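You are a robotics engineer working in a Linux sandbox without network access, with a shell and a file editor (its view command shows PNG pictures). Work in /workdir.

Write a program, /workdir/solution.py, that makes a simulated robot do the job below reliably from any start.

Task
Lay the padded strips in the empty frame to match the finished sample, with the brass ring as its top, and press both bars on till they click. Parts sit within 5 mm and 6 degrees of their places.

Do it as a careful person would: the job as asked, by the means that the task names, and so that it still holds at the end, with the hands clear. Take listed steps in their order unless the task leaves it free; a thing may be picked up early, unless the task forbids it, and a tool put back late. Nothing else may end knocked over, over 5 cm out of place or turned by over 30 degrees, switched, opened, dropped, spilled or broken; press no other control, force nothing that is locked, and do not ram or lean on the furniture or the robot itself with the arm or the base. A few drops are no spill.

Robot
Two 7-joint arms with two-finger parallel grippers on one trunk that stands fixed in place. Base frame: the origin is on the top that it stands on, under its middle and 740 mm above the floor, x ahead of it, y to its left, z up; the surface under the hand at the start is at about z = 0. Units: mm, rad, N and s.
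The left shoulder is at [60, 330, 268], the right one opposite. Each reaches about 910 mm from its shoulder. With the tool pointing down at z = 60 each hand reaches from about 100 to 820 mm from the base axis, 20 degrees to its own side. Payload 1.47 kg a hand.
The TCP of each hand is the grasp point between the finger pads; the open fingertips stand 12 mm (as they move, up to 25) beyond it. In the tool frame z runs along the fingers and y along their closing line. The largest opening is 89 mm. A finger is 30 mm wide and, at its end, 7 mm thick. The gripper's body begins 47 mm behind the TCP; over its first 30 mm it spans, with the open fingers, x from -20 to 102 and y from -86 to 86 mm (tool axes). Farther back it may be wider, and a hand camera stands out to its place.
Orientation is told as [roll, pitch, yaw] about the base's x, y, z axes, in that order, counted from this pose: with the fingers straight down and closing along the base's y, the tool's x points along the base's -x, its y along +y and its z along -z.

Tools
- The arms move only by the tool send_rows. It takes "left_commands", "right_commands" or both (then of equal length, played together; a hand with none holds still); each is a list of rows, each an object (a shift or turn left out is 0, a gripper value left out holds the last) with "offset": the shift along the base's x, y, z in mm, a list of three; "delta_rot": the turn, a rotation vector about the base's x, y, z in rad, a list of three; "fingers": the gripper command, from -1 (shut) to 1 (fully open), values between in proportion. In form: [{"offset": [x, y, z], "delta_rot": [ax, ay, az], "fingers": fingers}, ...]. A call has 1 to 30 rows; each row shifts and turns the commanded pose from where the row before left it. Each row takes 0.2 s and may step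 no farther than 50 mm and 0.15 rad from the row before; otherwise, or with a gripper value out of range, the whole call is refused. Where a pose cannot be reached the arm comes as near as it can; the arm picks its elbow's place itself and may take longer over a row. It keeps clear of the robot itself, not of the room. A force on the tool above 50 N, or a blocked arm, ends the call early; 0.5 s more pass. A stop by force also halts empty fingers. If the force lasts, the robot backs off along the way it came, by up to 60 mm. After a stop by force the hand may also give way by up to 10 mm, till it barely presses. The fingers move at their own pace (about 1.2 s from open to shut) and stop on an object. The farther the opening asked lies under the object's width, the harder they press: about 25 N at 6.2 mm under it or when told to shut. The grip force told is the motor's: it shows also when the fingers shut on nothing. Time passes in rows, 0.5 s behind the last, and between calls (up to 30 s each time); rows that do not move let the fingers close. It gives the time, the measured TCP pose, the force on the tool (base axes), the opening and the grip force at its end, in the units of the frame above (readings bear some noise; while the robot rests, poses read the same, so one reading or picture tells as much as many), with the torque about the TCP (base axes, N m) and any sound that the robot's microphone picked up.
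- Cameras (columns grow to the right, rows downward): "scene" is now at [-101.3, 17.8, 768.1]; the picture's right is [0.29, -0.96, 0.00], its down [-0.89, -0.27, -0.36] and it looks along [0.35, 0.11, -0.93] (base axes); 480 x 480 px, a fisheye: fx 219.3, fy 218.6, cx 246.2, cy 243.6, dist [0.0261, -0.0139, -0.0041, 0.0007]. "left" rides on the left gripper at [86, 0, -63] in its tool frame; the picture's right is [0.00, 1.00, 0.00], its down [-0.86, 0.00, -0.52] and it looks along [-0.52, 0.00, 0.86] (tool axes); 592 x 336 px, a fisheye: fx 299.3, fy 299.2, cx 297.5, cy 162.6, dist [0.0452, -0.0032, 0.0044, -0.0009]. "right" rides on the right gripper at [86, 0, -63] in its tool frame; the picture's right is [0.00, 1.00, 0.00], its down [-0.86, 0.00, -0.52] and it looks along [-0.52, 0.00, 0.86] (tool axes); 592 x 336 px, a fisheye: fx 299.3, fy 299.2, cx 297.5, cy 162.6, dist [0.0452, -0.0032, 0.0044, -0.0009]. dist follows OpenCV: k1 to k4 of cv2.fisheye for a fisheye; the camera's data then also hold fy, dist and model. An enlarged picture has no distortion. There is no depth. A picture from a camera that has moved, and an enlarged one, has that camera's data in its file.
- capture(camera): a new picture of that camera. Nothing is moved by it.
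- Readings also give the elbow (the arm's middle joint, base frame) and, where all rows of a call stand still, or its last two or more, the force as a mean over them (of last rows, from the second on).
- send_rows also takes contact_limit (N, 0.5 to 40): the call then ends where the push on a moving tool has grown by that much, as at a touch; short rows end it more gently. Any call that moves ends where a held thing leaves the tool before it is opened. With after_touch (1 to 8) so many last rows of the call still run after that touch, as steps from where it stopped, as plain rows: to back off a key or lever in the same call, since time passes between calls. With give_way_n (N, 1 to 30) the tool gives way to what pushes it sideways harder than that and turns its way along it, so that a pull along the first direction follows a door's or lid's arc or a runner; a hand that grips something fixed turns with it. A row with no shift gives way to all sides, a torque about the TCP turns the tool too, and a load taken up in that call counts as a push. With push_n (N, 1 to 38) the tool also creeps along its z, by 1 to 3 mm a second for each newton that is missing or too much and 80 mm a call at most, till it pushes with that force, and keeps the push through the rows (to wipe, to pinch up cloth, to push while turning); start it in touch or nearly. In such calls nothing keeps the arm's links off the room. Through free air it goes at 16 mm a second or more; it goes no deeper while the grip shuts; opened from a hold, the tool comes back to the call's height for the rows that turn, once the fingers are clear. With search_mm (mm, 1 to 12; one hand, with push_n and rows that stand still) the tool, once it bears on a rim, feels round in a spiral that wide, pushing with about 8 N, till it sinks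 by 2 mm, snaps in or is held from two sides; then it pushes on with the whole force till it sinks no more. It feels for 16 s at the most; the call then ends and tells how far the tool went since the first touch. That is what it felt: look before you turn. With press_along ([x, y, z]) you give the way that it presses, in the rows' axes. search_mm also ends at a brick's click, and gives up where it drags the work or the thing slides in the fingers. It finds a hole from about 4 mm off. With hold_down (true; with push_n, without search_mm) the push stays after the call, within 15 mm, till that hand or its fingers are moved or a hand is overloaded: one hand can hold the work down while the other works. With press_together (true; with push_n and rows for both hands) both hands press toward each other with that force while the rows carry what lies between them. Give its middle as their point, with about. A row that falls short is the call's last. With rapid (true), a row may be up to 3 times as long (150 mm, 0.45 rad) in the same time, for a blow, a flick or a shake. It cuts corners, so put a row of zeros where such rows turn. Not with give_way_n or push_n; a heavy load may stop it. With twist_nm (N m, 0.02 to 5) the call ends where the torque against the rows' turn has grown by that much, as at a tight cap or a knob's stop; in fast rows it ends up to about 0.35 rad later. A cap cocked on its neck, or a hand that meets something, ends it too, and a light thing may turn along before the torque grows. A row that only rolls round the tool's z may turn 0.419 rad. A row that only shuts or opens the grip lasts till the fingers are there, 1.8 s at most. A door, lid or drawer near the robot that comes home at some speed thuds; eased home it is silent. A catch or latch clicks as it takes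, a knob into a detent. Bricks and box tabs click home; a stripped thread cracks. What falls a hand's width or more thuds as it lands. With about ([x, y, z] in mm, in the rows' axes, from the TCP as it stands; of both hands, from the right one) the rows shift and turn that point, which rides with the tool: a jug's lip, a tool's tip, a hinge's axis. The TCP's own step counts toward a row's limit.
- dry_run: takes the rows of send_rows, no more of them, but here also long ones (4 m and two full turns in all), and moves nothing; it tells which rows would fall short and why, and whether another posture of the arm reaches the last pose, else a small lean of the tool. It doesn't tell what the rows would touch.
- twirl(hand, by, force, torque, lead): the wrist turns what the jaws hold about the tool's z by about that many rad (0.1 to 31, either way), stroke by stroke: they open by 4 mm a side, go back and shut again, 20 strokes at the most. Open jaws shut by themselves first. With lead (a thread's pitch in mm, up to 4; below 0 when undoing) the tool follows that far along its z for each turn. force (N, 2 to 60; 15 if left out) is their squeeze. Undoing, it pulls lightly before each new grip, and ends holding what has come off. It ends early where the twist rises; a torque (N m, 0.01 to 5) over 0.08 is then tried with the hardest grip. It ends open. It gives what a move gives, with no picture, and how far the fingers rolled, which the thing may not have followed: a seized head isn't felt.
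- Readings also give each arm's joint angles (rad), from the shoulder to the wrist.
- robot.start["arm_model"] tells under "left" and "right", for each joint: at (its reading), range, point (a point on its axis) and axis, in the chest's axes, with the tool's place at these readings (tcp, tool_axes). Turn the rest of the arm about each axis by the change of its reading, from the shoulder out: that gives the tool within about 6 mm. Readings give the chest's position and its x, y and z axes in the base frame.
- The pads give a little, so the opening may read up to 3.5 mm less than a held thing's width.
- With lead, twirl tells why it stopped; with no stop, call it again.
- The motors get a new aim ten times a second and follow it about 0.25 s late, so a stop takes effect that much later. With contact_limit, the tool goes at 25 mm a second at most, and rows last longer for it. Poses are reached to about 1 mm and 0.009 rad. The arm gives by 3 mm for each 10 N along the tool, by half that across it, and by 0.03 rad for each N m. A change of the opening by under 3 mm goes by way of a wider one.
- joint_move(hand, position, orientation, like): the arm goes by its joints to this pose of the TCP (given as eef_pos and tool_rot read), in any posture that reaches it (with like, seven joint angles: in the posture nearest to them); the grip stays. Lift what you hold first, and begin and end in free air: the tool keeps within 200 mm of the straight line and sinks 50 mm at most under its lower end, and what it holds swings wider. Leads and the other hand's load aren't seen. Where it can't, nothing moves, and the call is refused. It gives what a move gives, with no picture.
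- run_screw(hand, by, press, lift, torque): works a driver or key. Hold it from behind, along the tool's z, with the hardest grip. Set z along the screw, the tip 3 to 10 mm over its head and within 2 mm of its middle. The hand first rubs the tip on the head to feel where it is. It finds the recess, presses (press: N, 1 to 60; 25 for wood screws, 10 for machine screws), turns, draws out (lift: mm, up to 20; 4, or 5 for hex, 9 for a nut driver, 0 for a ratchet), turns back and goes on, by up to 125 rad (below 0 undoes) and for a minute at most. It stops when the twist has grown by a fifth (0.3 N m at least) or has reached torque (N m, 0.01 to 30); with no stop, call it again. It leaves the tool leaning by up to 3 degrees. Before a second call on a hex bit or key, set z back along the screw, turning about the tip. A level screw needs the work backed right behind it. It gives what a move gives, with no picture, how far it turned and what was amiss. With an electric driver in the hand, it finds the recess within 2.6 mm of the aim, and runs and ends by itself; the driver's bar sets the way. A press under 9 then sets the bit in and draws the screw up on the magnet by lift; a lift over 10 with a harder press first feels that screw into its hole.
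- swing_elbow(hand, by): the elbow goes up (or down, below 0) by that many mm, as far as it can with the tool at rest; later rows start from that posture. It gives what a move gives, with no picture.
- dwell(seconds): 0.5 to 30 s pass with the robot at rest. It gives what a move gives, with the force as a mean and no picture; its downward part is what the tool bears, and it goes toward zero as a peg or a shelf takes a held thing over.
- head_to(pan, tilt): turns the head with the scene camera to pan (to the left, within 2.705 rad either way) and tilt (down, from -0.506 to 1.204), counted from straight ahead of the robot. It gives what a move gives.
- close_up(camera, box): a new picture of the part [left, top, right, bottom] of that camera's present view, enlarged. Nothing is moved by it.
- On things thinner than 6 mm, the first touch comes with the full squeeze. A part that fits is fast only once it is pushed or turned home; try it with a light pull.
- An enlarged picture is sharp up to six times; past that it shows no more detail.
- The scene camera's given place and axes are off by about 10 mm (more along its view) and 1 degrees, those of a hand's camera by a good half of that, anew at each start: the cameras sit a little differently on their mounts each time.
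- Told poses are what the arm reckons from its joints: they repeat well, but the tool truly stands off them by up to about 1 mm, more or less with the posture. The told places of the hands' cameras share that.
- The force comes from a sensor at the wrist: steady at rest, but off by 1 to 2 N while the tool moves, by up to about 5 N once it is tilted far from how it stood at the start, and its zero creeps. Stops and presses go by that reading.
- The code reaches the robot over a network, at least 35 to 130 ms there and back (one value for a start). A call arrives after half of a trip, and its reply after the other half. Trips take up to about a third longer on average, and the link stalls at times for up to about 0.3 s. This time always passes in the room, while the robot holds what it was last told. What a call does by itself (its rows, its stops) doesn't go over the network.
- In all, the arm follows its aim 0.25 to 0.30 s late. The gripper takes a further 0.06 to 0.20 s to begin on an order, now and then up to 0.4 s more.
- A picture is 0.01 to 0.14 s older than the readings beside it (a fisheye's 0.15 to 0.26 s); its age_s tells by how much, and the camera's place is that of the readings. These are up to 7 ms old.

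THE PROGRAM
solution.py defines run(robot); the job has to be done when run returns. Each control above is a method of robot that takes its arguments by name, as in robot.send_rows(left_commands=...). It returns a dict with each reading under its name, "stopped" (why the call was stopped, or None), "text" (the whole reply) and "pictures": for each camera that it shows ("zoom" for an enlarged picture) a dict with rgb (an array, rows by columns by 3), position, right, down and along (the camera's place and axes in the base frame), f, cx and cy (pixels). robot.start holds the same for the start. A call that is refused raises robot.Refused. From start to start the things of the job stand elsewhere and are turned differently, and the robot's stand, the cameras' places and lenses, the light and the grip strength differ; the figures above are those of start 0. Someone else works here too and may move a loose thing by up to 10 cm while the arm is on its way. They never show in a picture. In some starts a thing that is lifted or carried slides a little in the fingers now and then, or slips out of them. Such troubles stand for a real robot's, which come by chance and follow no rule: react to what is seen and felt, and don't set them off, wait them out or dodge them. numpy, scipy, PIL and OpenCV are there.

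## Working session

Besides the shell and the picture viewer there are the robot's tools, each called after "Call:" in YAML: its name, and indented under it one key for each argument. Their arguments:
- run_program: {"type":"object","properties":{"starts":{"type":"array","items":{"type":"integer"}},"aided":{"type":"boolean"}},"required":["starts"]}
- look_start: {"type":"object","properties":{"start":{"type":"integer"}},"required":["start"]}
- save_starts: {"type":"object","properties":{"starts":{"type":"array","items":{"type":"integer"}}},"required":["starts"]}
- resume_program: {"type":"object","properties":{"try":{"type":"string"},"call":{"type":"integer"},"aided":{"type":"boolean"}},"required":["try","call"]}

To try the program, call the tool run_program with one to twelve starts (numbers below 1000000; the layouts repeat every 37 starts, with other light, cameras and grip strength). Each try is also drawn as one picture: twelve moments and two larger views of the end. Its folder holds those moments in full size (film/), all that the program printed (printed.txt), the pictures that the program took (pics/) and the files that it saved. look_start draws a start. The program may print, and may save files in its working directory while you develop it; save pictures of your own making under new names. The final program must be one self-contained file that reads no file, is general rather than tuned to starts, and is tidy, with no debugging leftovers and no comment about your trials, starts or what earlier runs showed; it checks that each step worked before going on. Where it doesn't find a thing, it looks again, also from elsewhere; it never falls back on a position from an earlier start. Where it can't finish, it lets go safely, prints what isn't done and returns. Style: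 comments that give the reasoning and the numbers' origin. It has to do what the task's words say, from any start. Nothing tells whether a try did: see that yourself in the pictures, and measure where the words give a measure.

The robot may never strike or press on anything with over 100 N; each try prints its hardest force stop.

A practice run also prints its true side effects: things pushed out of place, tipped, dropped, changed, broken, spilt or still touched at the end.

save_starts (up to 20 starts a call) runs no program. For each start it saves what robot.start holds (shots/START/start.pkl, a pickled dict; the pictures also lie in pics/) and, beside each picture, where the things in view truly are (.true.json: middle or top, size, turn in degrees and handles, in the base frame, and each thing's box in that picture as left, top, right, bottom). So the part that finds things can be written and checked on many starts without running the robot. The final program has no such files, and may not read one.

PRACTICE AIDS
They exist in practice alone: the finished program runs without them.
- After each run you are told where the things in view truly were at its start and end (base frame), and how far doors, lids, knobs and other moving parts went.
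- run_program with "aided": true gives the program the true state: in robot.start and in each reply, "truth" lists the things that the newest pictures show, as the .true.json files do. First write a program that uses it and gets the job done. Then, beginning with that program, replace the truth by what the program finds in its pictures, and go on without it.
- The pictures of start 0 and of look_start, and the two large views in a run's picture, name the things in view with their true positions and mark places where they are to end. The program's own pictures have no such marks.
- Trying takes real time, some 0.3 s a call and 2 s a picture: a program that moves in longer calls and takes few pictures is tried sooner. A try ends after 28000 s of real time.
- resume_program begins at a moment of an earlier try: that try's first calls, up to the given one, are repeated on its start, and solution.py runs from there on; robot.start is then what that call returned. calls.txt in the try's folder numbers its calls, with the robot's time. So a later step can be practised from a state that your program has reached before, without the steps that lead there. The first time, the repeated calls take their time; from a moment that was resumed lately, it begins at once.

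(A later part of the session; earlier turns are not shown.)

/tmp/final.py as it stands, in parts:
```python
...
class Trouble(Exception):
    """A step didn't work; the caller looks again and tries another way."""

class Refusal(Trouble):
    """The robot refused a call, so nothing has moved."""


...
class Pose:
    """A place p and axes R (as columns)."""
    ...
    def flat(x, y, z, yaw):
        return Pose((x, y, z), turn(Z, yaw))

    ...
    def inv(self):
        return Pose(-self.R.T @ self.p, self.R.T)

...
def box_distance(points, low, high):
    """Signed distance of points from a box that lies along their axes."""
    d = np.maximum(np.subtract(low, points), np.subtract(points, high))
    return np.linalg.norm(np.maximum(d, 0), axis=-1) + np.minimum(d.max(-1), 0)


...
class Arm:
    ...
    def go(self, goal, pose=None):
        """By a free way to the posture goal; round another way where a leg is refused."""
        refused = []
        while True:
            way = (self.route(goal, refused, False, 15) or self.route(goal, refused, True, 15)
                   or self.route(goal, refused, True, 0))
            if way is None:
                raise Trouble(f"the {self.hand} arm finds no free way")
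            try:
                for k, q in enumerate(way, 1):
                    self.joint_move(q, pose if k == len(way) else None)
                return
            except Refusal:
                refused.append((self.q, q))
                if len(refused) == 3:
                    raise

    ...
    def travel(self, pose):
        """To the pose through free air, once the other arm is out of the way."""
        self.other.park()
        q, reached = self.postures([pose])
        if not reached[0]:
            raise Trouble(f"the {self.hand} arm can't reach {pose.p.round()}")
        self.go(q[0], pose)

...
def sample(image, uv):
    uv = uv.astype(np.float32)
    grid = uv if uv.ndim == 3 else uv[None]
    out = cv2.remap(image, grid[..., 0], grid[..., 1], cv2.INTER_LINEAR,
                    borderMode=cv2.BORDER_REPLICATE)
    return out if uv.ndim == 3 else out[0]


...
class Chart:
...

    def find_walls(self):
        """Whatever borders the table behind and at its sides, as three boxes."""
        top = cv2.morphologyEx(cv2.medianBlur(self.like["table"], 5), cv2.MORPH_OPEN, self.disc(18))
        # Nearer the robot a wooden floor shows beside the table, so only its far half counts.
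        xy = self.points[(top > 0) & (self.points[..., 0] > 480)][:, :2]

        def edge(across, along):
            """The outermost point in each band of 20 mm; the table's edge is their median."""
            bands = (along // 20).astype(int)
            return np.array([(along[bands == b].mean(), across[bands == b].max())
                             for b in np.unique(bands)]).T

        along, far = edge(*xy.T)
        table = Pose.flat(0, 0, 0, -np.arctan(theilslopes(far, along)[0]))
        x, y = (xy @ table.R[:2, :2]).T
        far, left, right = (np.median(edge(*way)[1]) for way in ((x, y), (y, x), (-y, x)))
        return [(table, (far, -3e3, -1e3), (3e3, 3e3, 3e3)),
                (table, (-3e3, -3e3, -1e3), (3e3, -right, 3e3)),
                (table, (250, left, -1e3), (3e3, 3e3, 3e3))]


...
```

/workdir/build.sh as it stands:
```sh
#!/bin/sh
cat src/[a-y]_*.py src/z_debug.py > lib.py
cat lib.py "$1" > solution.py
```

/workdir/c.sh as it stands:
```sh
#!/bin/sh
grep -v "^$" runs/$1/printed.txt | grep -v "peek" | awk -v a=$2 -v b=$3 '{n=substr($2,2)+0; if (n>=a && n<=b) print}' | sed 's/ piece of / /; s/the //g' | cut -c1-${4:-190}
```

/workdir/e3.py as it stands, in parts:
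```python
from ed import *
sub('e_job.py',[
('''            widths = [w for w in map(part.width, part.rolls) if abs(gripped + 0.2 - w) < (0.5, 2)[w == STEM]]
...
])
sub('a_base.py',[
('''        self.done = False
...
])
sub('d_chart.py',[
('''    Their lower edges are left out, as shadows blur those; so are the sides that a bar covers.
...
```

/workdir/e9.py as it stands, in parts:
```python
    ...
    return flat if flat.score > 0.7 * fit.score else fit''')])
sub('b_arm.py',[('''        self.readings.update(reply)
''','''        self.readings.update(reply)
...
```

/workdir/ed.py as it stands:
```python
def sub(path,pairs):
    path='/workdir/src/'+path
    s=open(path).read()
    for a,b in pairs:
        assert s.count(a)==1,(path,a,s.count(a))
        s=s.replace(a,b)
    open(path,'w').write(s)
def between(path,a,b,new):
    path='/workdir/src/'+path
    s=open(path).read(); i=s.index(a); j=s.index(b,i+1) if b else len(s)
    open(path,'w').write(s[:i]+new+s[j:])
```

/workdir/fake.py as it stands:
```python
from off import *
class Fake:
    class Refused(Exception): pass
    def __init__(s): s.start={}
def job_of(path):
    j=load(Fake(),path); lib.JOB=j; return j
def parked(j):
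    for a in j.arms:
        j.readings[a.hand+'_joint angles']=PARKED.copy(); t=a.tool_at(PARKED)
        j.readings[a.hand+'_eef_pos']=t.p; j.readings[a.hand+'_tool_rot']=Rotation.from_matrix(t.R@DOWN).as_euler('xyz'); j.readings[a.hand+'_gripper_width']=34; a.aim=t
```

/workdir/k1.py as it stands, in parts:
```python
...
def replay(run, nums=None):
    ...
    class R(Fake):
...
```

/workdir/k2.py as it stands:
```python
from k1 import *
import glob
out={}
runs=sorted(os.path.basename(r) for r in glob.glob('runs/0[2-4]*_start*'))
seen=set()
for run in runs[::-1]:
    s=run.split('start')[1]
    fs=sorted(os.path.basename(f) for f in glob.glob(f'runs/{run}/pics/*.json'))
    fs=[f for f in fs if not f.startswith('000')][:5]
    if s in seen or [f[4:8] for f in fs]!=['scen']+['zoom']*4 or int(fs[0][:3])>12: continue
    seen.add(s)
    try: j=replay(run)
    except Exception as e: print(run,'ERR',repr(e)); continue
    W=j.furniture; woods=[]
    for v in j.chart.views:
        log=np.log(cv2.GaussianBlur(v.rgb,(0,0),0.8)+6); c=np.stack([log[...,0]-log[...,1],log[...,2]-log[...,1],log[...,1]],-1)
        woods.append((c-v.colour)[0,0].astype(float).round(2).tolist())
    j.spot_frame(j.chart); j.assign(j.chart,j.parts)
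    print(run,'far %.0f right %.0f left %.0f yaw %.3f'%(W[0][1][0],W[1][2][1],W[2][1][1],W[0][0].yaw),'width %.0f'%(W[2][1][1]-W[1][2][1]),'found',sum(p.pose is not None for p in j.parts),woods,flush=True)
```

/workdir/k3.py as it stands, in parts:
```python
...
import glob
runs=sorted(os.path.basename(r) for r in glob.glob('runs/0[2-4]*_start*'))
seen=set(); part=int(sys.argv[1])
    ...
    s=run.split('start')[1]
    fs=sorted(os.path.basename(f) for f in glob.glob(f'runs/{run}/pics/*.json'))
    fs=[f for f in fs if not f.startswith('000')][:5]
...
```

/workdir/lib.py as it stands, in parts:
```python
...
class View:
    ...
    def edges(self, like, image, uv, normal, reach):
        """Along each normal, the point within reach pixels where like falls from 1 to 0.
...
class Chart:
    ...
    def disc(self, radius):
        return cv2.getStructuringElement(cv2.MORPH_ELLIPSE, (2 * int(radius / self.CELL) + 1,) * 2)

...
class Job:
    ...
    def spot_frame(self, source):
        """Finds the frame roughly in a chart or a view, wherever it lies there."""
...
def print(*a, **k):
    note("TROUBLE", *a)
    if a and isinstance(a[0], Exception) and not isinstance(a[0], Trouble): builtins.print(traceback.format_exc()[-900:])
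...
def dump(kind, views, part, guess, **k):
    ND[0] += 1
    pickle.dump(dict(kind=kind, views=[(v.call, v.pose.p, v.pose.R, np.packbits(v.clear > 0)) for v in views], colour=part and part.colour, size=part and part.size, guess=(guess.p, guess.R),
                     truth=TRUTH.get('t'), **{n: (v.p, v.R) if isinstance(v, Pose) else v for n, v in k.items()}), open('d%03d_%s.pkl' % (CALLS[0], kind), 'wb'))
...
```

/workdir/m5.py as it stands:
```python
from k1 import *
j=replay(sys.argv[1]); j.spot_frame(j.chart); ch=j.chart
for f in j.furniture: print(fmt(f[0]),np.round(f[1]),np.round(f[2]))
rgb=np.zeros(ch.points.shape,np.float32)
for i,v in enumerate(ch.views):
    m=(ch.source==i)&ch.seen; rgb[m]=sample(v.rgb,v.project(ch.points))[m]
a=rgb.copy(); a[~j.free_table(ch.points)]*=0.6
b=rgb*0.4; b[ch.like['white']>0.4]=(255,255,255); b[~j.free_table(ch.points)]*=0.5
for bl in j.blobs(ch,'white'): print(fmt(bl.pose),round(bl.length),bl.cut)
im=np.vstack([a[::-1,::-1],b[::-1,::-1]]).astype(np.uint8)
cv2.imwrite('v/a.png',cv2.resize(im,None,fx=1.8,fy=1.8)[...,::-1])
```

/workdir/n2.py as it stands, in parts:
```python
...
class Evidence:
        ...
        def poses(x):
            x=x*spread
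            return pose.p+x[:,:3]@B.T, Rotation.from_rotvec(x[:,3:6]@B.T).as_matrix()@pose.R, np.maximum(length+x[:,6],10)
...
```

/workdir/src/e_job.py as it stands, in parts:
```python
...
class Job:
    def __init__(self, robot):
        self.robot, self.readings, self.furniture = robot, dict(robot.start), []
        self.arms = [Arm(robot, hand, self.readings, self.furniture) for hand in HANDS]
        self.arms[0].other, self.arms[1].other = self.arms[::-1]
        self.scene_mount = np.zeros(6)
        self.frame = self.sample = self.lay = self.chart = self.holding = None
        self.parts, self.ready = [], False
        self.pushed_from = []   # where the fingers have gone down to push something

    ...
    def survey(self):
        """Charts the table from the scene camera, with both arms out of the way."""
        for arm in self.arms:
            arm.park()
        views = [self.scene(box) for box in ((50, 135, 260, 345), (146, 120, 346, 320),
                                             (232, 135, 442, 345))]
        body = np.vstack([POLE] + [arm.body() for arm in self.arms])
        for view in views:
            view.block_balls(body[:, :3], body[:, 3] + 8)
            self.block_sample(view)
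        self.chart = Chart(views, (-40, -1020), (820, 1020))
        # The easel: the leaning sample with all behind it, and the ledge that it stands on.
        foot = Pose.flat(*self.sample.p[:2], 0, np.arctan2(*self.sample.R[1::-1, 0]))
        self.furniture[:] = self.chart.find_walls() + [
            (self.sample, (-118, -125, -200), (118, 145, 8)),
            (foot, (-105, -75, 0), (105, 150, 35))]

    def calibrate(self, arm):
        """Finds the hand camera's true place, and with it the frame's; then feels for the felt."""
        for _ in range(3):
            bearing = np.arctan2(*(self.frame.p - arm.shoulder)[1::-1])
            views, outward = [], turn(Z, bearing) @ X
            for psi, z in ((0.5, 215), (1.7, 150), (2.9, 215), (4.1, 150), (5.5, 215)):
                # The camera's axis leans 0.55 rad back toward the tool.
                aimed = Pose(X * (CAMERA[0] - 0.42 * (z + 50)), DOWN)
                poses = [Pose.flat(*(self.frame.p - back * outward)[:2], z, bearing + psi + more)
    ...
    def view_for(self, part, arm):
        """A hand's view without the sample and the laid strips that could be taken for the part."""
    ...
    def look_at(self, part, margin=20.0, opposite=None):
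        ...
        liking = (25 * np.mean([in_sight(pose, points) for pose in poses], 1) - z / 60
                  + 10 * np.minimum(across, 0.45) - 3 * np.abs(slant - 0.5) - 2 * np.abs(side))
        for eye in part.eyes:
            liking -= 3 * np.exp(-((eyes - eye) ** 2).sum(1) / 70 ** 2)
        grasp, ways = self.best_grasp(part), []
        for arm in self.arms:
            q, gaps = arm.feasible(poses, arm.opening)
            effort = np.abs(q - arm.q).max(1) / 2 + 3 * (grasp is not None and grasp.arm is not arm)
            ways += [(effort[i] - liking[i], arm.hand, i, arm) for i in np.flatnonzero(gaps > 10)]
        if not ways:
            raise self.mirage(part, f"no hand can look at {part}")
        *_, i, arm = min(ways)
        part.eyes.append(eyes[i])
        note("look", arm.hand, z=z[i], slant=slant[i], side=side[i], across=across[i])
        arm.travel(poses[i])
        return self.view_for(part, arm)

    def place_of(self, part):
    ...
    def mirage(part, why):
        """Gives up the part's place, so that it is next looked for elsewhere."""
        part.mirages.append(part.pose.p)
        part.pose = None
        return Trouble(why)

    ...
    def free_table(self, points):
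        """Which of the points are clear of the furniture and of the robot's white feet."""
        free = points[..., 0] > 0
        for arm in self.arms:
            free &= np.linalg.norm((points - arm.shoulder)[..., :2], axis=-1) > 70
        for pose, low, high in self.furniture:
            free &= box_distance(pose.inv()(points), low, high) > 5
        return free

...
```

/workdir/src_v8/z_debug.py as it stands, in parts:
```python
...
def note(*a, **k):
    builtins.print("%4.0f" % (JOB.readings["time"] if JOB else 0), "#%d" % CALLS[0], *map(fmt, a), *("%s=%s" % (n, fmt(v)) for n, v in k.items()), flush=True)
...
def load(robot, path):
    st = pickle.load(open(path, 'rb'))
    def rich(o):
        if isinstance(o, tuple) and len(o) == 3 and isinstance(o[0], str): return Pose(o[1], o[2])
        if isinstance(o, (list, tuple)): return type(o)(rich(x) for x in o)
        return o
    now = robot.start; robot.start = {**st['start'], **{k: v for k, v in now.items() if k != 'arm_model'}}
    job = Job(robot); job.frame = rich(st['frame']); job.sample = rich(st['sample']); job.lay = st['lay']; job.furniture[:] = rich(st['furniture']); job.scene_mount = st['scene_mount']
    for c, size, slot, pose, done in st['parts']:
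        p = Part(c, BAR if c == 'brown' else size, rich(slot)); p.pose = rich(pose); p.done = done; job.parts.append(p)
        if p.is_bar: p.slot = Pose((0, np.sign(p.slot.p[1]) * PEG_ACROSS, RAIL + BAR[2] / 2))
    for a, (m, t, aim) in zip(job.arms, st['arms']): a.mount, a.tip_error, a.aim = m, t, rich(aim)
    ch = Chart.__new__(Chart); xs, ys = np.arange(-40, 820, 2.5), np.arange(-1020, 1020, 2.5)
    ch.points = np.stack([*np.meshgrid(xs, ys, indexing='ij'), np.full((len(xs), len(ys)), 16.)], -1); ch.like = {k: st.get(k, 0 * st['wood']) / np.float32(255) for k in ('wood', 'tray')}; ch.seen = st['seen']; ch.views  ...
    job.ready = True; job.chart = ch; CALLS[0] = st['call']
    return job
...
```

View /workdir/v/a.png

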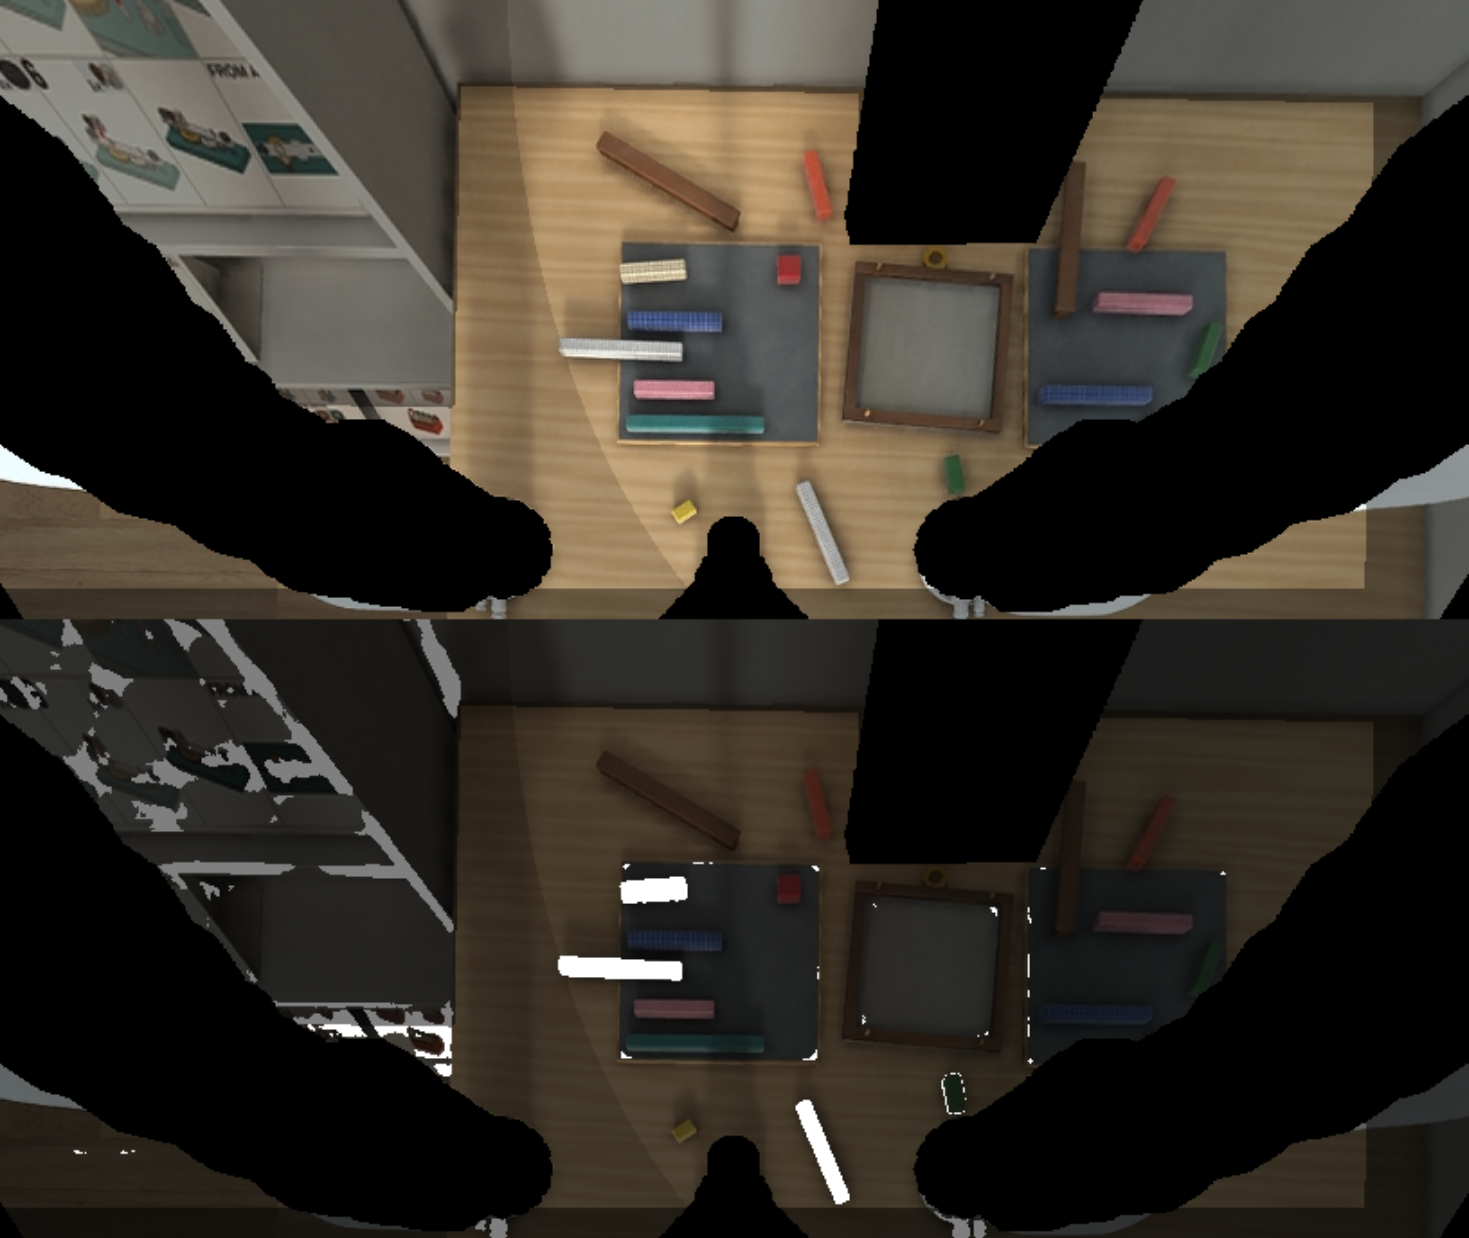

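```bash
cd /workdir; cat > /tmp/e.py <<'EOF'
from ed import *
sub('a_base.py',[('''class Refusal(Trouble):
    """The robot refused a call, so nothing has moved."""
''','''class Refusal(Trouble):
    """A move wasn't begun: the robot refused the call, or there is no free way."""
''')])
sub('b_arm.py',[('''                raise Trouble(f"the {self.hand} arm finds no free way")''','''                raise Refusal(f"the {self.hand} arm finds no free way")''')])
sub('d_chart.py',[('''    def find_walls(self):
        """Whatever borders the table behind and at its sides, as three boxes."""
''','''    def find_table(self):
        """The space over the table's top, as a box (pose, low, high)."""
'''),
('''        return [(table, (far, -3e3, -1e3), (3e3, 3e3, 3e3)),
                (table, (-3e3, -3e3, -1e3), (3e3, -right, 3e3)),
                (table, (250, left, -1e3), (3e3, 3e3, 3e3))]
''','''        return table, (-5, -right, -1e3), (far, left, 1e3)
''')])
between('e_job.py','''        # The easel: the leaning sample with all behind it''','''    def calibrate(self, arm):''','''        self.table = self.chart.find_table()
        table, (_, right, _), (far, left, _) = self.table
        foot = Pose.flat(*self.sample.p[:2], 0, np.arctan2(*self.sample.R[1::-1, 0]))
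        # Walls border the table behind and at the right, a cabinet its far part at the left.
        # The easel is the leaning sample with all behind it, and the ledge that it stands on.
        self.furniture[:] = [(table, (far, -3e3, -1e3), (3e3, 3e3, 3e3)),
                             (table, (-3e3, -3e3, -1e3), (3e3, right, 3e3)),
                             (table, (250, left, -1e3), (3e3, 3e3, 3e3)),
                             (self.sample, (-118, -125, -200), (118, 145, 8)),
                             (foot, (-105, -75, 0), (105, 150, 35))]

''')
sub('e_job.py',[('''self.frame = self.sample = self.lay = self.chart = self.holding = None''','''self.frame = self.sample = self.lay = self.chart = self.table = self.holding = None'''),
('''        """Which of the points are clear of the furniture and of the robot's white feet."""
        free = points[..., 0] > 0
''','''        """Which of the points lie on the table, clear of the easel and the robot's white feet."""
        table, low, high = self.table
        free = box_distance(table.inv()(points), low, high) < -5
'''),
('''            ways += [(effort[i] - liking[i], arm.hand, i, arm) for i in np.flatnonzero(gaps > 10)]
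        if not ways:
            raise self.mirage(part, f"no hand can look at {part}")
        *_, i, arm = min(ways)
        part.eyes.append(eyes[i])
        note("look", arm.hand, z=z[i], slant=slant[i], side=side[i], across=across[i])
        arm.travel(poses[i])
        return self.view_for(part, arm)
''','''            ways += sorted((effort[i] - liking[i], arm.hand, i, arm)
                           for i in np.flatnonzero(gaps > 10))[:3]
        for *_, i, arm in sorted(ways):
            part.eyes.append(eyes[i])
            note("look", arm.hand, z=z[i], slant=slant[i], side=side[i], across=across[i])
            try:
                arm.travel(poses[i])
            except Refusal:
                continue
            return self.view_for(part, arm)
        raise self.mirage(part, f"no hand can look at {part}")
''')])
sub('z_debug.py',[('''job.scene_mount = st['scene_mount']
''','''job.scene_mount = st['scene_mount']
    W = job.furniture; job.table = (W[0][0], (-5, W[1][2][1], -1e3), (W[0][1][0], W[2][1][1], 1e3))
''')])
EOF
PYTHONPATH=. python3 /tmp/e.py; ./final.sh /tmp/final.py; python3 tst.py /tmp/final.py; awk 'length>100' /tmp/final.py; ./build.sh r1.py; OMP_NUM_THREADS=1 python3 m5.py 044_start212; grep -n "Refusal" src/*.py
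```

```text
undefined set()
unused ['_', '__call__', '__init__', '__matmul__', '__str__', 'run']
unused attrs []
<0.0 0.0 0.0|0.000 0.000 -0.019> [  697. -3000. -1000.] [3000. 3000. 3000.]
<0.0 0.0 0.0|0.000 0.000 -0.019> [-3000. -3000. -1000.] [3000. -882. 3000.]
<0.0 0.0 0.0|0.000 0.000 -0.019> [  250.   397. -1000.] [3000. 3000. 3000.]
<579.6 -297.6 126.0|1.102 0.008 -1.561> [-118 -125 -200] [118 145   8]
<579.6 -297.6 0.0|0.000 0.000 -1.561> [-105  -75    0] [105 150  35]
<78.8 -123.8 16.0|0.000 0.000 0.395> 150 False
<333.3 157.5 16.0|0.000 0.000 1.529> 168 False
<442.2 110.1 16.0|0.000 0.000 1.626> 90 False
src/a_base.py:32:class Refusal(Trouble):
src/b_arm.py:205:            raise Refusal(f"{control} was refused: {why}") from None
src/b_arm.py:321:                raise Refusal(f"the {self.hand} arm finds no free way")
src/b_arm.py:326:            except Refusal:
src/e_job.py:337:            except Refusal:
```

```bash
cd /workdir; cat > m6.py <<'EOF'
from k1 import *
import glob
runs=sorted(os.path.basename(r) for r in glob.glob('runs/0[2-4]*_start*'))
seen=set(); D={}
for run in runs[::-1]:
    s=run.split('start')[1]
    fs=sorted(os.path.basename(f) for f in glob.glob(f'runs/{run}/pics/*.json'))
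    fs=[f for f in fs if not f.startswith('000')][:5]
    if s in seen or [f[4:8] for f in fs]!=['scen']+['zoom']*4 or int(fs[0][:3])>12: continue
    seen.add(s)
    j=replay(run); ch=j.chart; j.spot_frame(ch)
    top = cv2.morphologyEx(cv2.medianBlur(ch.like["table"], 5), cv2.MORPH_OPEN, ch.disc(18))
    xy = ch.points[(top > 0) & (ch.points[..., 0] > 480)][:, :2]
    x,y=(xy@j.table[0].R[:2,:2]).T
    def edge(across, along):
        bands = (along // 20).astype(int)
        return np.array([across[bands == b].max() for b in np.unique(bands)])
    L,R=edge(y,x),edge(-y,x); fy=j.table[0].inv()(j.frame.p)[1]
    D[run]=(L,R,fy)
    q=(50,70,85,100)
    print(run.ljust(13),'left',(np.percentile(L,q)-fy).round(),'right',(np.percentile(R,q)+fy).round(),'width',(np.percentile(L,q)+np.percentile(R,q)).round(),flush=True)
pickle.dump(D,open('/tmp/edges.pkl','wb'))
EOF
time OMP_NUM_THREADS=1 python3 m6.py
```

```text
044_start219  left [676. 677. 677. 679.] right [663. 706. 706. 706.] width [1340. 1383. 1383. 1385.]
044_start218  left [678. 679. 680. 683.] right [719. 720. 720. 721.] width [1397. 1399. 1400. 1403.]
044_start217  left [680. 685. 685. 685.] right [735. 735. 735. 735.] width [1415. 1420. 1420. 1420.]
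044_start216  left [678. 679. 680. 682.] right [726. 726. 726. 726.] width [1404. 1405. 1405. 1408.]
044_start215  left [663. 664. 664. 664.] right [678. 679. 679. 680.] width [1341. 1342. 1343. 1344.]
044_start214  left [663. 663. 666. 666.] right [712. 712. 712. 712.] width [1375. 1375. 1378. 1378.]
044_start213  left [655. 656. 657. 659.] right [715. 716. 717. 717.] width [1370. 1372. 1374. 1376.]
044_start212  left [661. 661. 661. 662.] right [618. 651. 674. 674.] width [1279. 1312. 1335. 1336.]
044_start204  left [683. 683. 684. 684.] right [697. 698. 698. 698.] width [1380. 1381. 1382. 1382.]
044_start203  left [627. 627. 630. 630.] right [651. 688. 696. 696.] width [1278. 1315. 1325. 1325.]
044_start201  left [670. 670. 671. 672.] right [678. 680. 682. 682.] width [1348. 1350. 1354. 1355.]
044_start123  left [676. 679. 681. 681.] right [707. 707. 707. 707.] width [1383. 1386. 1388. 1388.]
043_start211  left [655. 655. 658. 658.] right [710. 710. 710. 710.] width [1365. 1365. 1368. 1368.]
043_start210  left [663. 664. 664. 664.] right [691. 691. 692. 692.] width [1354. 1355. 1356. 1357.]
043_start209  left [659. 660. 660. 660.] right [668. 671. 671. 671.] width [1327. 1330. 1331. 1332.]
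043_start208  left [632. 633. 634. 634.] right [692. 693. 694. 695.] width [1325. 1327. 1328. 1329.]
043_start207  left [684. 684. 684. 685.] right [716. 716. 716. 716.] width [1400. 1400. 1400. 1401.]
043_start206  left [649. 650. 651. 653.] right [651. 674. 680. 681.] width [1299. 1324. 1331. 1334.]
043_start205  left [674. 674. 675. 676.] right [668. 670. 671. 671.] width [1343. 1345. 1345. 1347.]
043_start202  left [659. 661. 661. 661.] right [691. 692. 692. 692.] width [1350. 1352. 1352. 1353.]
043_start200  left [685. 685. 685. 688.] right [730. 730. 730. 730.] width [1415. 1415. 1415. 1418.]
042_start143  left [645. 645. 645. 645.] right [695. 695. 696. 698.] width [1340. 1340. 1341. 1342.]
042_start140  left [643. 643. 644. 644.] right [685. 686. 687. 688.] width [1327. 1329. 1331. 1332.]
042_start138  left [683. 684. 684. 686.] right [659. 691. 691. 691.] width [1343. 1375. 1376. 1378.]
042_start137  left [657. 658. 658. 659.] right [718. 719. 719. 720.] width [1376. 1377. 1377. 1379.]
042_start133  left [656. 657. 658. 658.] right [712. 712. 713. 713.] width [1368. 1369. 1370. 1371.]
042_start129  left [676. 678. 679. 680.] right [654. 723. 728. 728.] width [1330. 1401. 1407. 1409.]
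042_start126  left [654. 654. 655. 656.] right [685. 686. 687. 687.] width [1339. 1340. 1342. 1343.]
042_start120  left [691. 692. 692. 693.] right [715. 736. 737. 738.] width [1406. 1428. 1429. 1431.]
042_start117  left [664. 664. 665. 667.] right [700. 700. 700. 701.] width [1363. 1365. 1365. 1367.]
042_start113  left [664. 665. 665. 666.] right [699. 700. 700. 700.] width [1363. 1365. 1365. 1366.]
042_start111  left [664. 666. 666. 666.] right [705. 706. 706. 706.] width [1368. 1372. 1372. 1372.]
038_start99   left [657. 657. 657. 657.] right [713. 713. 713. 713.] width [1370. 1370. 1370. 1370.]
038_start81   left [664. 664. 665. 666.] right [629. 681. 696. 696.] width [1292. 1345. 1361. 1362.]
038_start79   left [656. 660. 660. 661.] right [698. 698. 698. 699.] width [1353. 1358. 1359. 1360.]
038_start109  left [655. 657. 657. 658.] right [669. 670. 671. 671.] width [1325. 1327. 1328. 1330.]
038_start108  left [654. 654. 654. 655.] right [648. 683. 689. 691.] width [1303. 1338. 1344. 1346.]
038_start107  left [654. 654. 654. 655.] right [716. 719. 720. 722.] width [1370. 1373. 1374. 1378.]
038_start104  left [668. 669. 669. 670.] right [685. 686. 687. 687.] width [1354. 1355. 1356. 1357.]
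038_start102  left [689. 690. 690. 690.] right [728. 728. 728. 728.] width [1416. 1418. 1418. 1418.]
036_start82   left [671. 672. 673. 674.] right [704. 705. 706. 707.] width [1375. 1377. 1379. 1381.]
036_start73   left [672. 677. 678. 680.] right [722. 722. 723. 723.] width [1394. 1400. 1400. 1403.]
036_start58   left [659. 659. 660. 662.] right [668. 709. 713. 714.] width [1326. 1369. 1373. 1375.]
036_start56   left [679. 679. 680. 682.] right [673. 674. 674. 674.] width [1352. 1353. 1354. 1356.]
035_start68   left [635. 635. 636. 637.] right [720. 722. 723. 724.] width [1355. 1357. 1359. 1361.]
035_start61   left [653. 653. 654. 654.] right [705. 705. 705. 706.] width [1357. 1358. 1359. 1360.]
034_start60   left [642. 643. 643. 643.] right [730. 730. 732. 732.] width [1372. 1373. 1375. 1375.]
034_start53   left [651. 652. 653. 654.] right [713. 713. 714. 714.] width [1363. 1365. 1366. 1368.]
030_start48   left [676. 679. 679. 682.] right [704. 704. 704. 704.] width [1380. 1383. 1384. 1386.]
030_start45   left [672. 673. 673. 673.] right [734. 734. 734. 736.] width [1406. 1407. 1408. 1409.]
028_start57   left [722. 724. 726. 728.] right [669. 671. 672. 674.] width [1391. 1395. 1398. 1402.]
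028_start54   left [655. 655. 656. 657.] right [724. 725. 726. 727.] width [1379. 1381. 1382. 1384.]
028_start51   left [668. 670. 670. 670.] right [703. 703. 704. 704.] width [1371. 1373. 1374. 1374.]
028_start50   left [670. 671. 671. 673.] right [640. 645. 646. 647.] width [1310. 1316. 1318. 1320.]
028_start47   left [663. 664. 664. 664.] right [716. 717. 719. 719.] width [1380. 1380. 1383. 1383.]
028_start41   left [664. 664. 665. 667.] right [723. 724. 724. 724.] width [1387. 1388. 1389. 1392.]
028_start40   left [602. 602. 603. 603.] right [727. 728. 729. 729.] width [1328. 1331. 1331. 1332.]
028_start38   left [649. 649. 649. 651.] right [704. 704. 704. 704.] width [1352. 1353. 1353. 1355.]
024_start29   left [641. 642. 644. 644.] right [704. 704. 704. 704.] width [1345. 1346. 1348. 1348.]
024_start27   left [666. 667. 668. 671.] right [622. 650. 665. 666.] width [1289. 1317. 1333. 1336.]
024_start26   left [660. 660. 663. 665.] right [690. 690. 690. 690.] width [1350. 1350. 1353. 1355.]
024_start2    left [656. 657. 658. 660.] right [668. 671. 672. 672.] width [1324. 1328. 1330. 1333.]
024_start18   left [658. 661. 662. 662.] right [664. 722. 726. 726.] width [1322. 1383. 1387. 1388.]
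024_start0    left [691. 693. 693. 694.] right [709. 710. 711. 712.] width [1399. 1402. 1405. 1406.]
023_start4    left [666. 668. 668. 669.] right [713. 715. 716. 717.] width [1379. 1382. 1384. 1387.]
real	1m24.381s
user	1m23.353s
sys	0m1.103s
```

```bash
cd /workdir; cat > /tmp/e.py <<'EOF'
from ed import *
sub('d_chart.py',[('''"""The outermost point in each band of 20 mm; the table's edge is their median."""''','''"""The outermost point in each band of 20 mm."""'''),
('''        far, left, right = (np.median(edge(*way)[1]) for way in ((x, y), (y, x), (-y, x)))
''','''        # An arm may hide the edge in more than half of the bands.
        far, left, right = (np.percentile(edge(*way)[1], 80) for way in ((x, y), (y, x), (-y, x)))
''')])
EOF
PYTHONPATH=. python3 /tmp/e.py; ./final.sh /tmp/final.py; python3 tst.py /tmp/final.py; awk 'length>100' /tmp/final.py; ./build.sh r1.py; OMP_NUM_THREADS=1 python3 k2.py 2>&1 | cut -d'[' -f1 | awk '{print $1,$3,$5,$7,$11,$13}' | column -c 200
```

```text
undefined set()
unused ['_', '__call__', '__init__', '__matmul__', '__str__', 'run']
unused attrs []bash: column: command not found
```

```bash
cd /workdir; ./c.sh 044_start213 96 134 210; ./c.sh 044_start213 578 612 170; ./c.sh 044_start219 228 250 170
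```

```text
 134 #98 locate white 152 mm ('<617.0 129.9 13.0|0.000 0.000 2.203>', '150.00', '0.86', np.int64(1)) ('<616.9 129.9 13.0|0.000 0.000 2.204>', '149.97', '0.86', np.int64(1))
 146 #105    way <616.1 128.9 9.0|0.000 0.000 2.198> belief=1.00 odds=1.00 o=0.88
 146 #105    way <615.6 129.0 11.0|1.270 -0.000 2.199> belief=0.50 odds=1.00 o=0.80
 146 #105    way <616.8 129.8 11.4|-1.871 -0.000 2.199> belief=0.50 odds=0.08 o=0.80
 146 #105 fit white 152 mm <616.1 128.9 9.0|0.000 0.000 2.198> q=0.88 L=152.35 o=0.88 e=[1 1] truth=None
 155 #111 grip left <611.1 136.1 37.3|0.003 0.003 -0.939> want=[611.4 135.4 37.5] width=0.00 direct=True skew=False
 156 #112 TROUBLE fingers shut to 0.0 mm on white 152 mm
 159 #113 look left z=115.00 slant=0.50 side=0.00 across=0.50
 168 #117 locate white 152 mm ('<599.7 160.9 9.0|0.000 0.000 2.478>', '178.56', '0.16', np.int64(1)) ('<615.6 62.7 13.0|0.000 0.000 2.195>', '149.44', '0.87', np.int64(1))
 179 #124    way <617.2 61.8 9.0|-0.000 0.000 2.201> belief=1.00 odds=1.00 o=0.86
 179 #124    way <615.2 62.4 12.8|1.805 -0.001 2.196> belief=0.50 odds=0.29 o=0.80
 179 #124    way <616.4 63.2 12.5|-1.336 -0.002 2.197> belief=0.50 odds=1.00 o=0.80
 179 #124 fit white 152 mm <617.2 61.8 9.0|-0.000 0.000 2.201> q=0.87 L=150.84 o=0.86 e=[1 1] truth=None
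 185 #127 grip right <612.1 67.9 38.3|0.002 0.002 -0.939> want=[612.5 68.2 37.6] width=19.80 direct=True skew=False
 194 #131 TROUBLE white 152 mm slipped out of fingers
 195 #132 look right z=115.00 slant=0.50 side=0.00 across=0.50
 195 #133     joint_move ['stopped (right hand): held thing left tool; commanded pose is now measured one']
 196 #133 TROUBLE right arm was stopped: stopped (right hand): held thing left tool; commanded pose is now measured one
 196 #133 look right z=115.00 slant=0.50 side=0.00 across=0.50
 841 #579 grip left <245.6 124.0 45.9|0.002 0.000 1.568> want=[245.3 124 45.5] width=19.80 direct=True skew=False
 847 #583 in hand <-28.0 0.0 28.9|0.000 0.000 -0.000> <-28.0 0.2 29.1|-0.000 0.000 -0.006> sure=0.90
 847 #583 frame <350.6 -171.7 0.0|0.000 0.000 -1.567>
 847 #583 lay <436.7 -199.4 44.1|-0.000 -0.000 1.569> rise=5.96 tight=True aside=3.50
 851 #585 lower <440.2 -195.3 57.4|0.000 -0.003 1.569> met=5.33 force=[0 0.2 -0.1]
 851 #585 TROUBLE teal 192 mm met something 5.3 mm too high
 856 #590 in hand <-28.0 0.2 29.1|-0.000 0.000 -0.006> <-28.3 -0.3 29.2|-0.000 0.002 -0.004> sure=0.91
 856 #590 frame <350.9 -171.6 0.0|0.000 0.000 -1.568>
 856 #590 lay <436.5 -199.6 44.1|0.000 -0.002 1.570> rise=5.93 tight=True aside=9
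 860 #592 lower <440.9 -190.3 56.9|0.000 -0.005 1.569> met=4.76 force=[-0.4 0 0.9]
 860 #592 TROUBLE teal 192 mm met something 4.8 mm too high
 863 #594 set down [350 120 2.4] <369.7 99.7 38.1|0.000 -0.002 2.352> way=0
 872 #598 down <370.4 98.6 46.7|0.000 -0.010 2.349> want=[369.7 99.7 38.1] force=[-0.3 -0.1 1.8]
 875 #600 look left z=115.00 slant=0.50 side=0.00 across=0.50
 879 #603 locate teal 192 mm ('<354.0 122.5 9.0|0.000 0.000 2.347>', '205.11', '0.97', np.int64(1)) ('<352.5 120.9 13.0|0.000 0.000 2.347>', '199.63', '0.97', np.int64(1)
 884 #607    way <350.1 119.5 17.0|0.000 -0.000 2.349> belief=1.00 odds=1.00 o=0.89
 884 #607    way <351.2 118.1 20.8|1.226 -0.000 2.347> belief=0.75 odds=1.00 o=0.80
 884 #607    way <350.3 119.4 19.1|-1.211 0.000 2.349> belief=0.75 odds=1.00 o=0.83
 884 #607    way <350.0 119.7 17.0|0.005 0.000 -0.792> belief=0.75 odds=0.01 o=0.63
 884 #607 fit teal 192 mm <350.1 119.5 17.0|0.000 -0.000 2.349> q=0.96 L=192.94 o=0.89 e=[1 1] truth=None
 324 #228 grip right <153.2 -27.5 38.2|-0.003 -0.004 2.957> want=[153.3 -27.6 37.5] width=19.50 direct=True skew=False
 331 #235 in hand <-9.4 0.0 29.2|-0.000 0.000 -0.000> <-10.1 0.3 30.2|-0.000 0.016 0.003> sure=0.94
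 331 #235 frame <350.9 -271.9 0.0|0.000 0.000 -1.567>
 331 #235 lay <305.4 -292.7 45.0|-0.000 -0.016 1.578> rise=5.22 tight=False aside=3.50
 335 #237 lower <309.0 -288.9 57.2|0.000 -0.012 1.583> met=12.15 force=[-0.4 -0.2 -0.2]
 335 #237 TROUBLE cream 92 mm met something 12.2 mm too high
 343 #245 in hand <-10.1 0.3 30.2|-0.000 0.016 0.003> <-10.2 -0.1 30.0|-0.000 0.018 0.003> sure=0.95
 343 #245 frame <351.1 -271.8 0.0|0.000 0.000 -1.567>
 343 #245 lay <305.1 -292.7 44.8|-0.001 -0.018 1.577> rise=5.52 tight=False aside=9
```

```bash
cd /workdir && ls && wc -l src/*.py && cat final.sh build.sh
```

```text
__pycache__
b0.py
b1.py
b2.py
b3.py
b4.py
bars.pkl
bm.py
build.sh
c.sh
cases.pkl
dev.py
e1.py
e2.py
e3.py
e4.py
e5.py
e6.py
e7.py
e8.py
e9.py
ed.py
ends.py
f1.py
f2.py
f3.py
f4.py
f5.py
f6.py
f7.py
f8.py
f9.py
faces.pkl
fake.py
final.sh
geo.py
h1.py
hover.pkl
j1.py
j2.py
j3.py
j4.py
j5.py
j6.py
j7.py
j8.py
k1.py
k2.py
k3.py
lg.sh
lib.py
m1.py
m2.py
m3.py
m4.py
m5.py
m6.py
mk.py
n1.py
n10.py
n2.pkl
n2.py
n3.py
n4.pkl
n4.py
n5.py
n6.py
n7.py
n8.pkl
n8.py
n9.py
off.py
pics
pn.py
r1.py
r2.py
r3.py
res.sh
runs
sh.py
sheet.py
shots
solution.py
src
src_v1
src_v2
src_v3
src_v4
src_v5
src_v6
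src_v7
src_v8
start0
t1.py
t10.py
t11.py
t12.py
t13.py
t14.py
t15.py
t16.py
t17.py
t18.py
t19.py
t2.py
t20.py
t21.py
t22.py
t3.py
t4.py
t5.py
t6.py
t7.py
t8.py
t9.py
t_arm.py
t_chart.py
t_col.py
t_col2.py
t_frame.py
t_keys.py
t_mask.py
tst.py
u1.py
u2.py
v
x1.py
x2.py
x3.py
x4.py
x5.py
x6.py
x7.py
x8.py
x9.py
xp.py
   237 src/a_base.py
   355 src/b_arm.py
   530 src/c_see.py
   296 src/d_chart.py
  1167 src/e_job.py
    12 src/f_run.py
    87 src/z_debug.py
  2684 total
#!/bin/sh
cat src/[a-y]_*.py | grep -v '^\s*\(note\|dump\|peek\|save\)(' > ${1:-solution.py}
python3 -m py_compile ${1:-solution.py}
#!/bin/sh
cat src/[a-y]_*.py src/z_debug.py > lib.py
cat lib.py "$1" > solution.py
```

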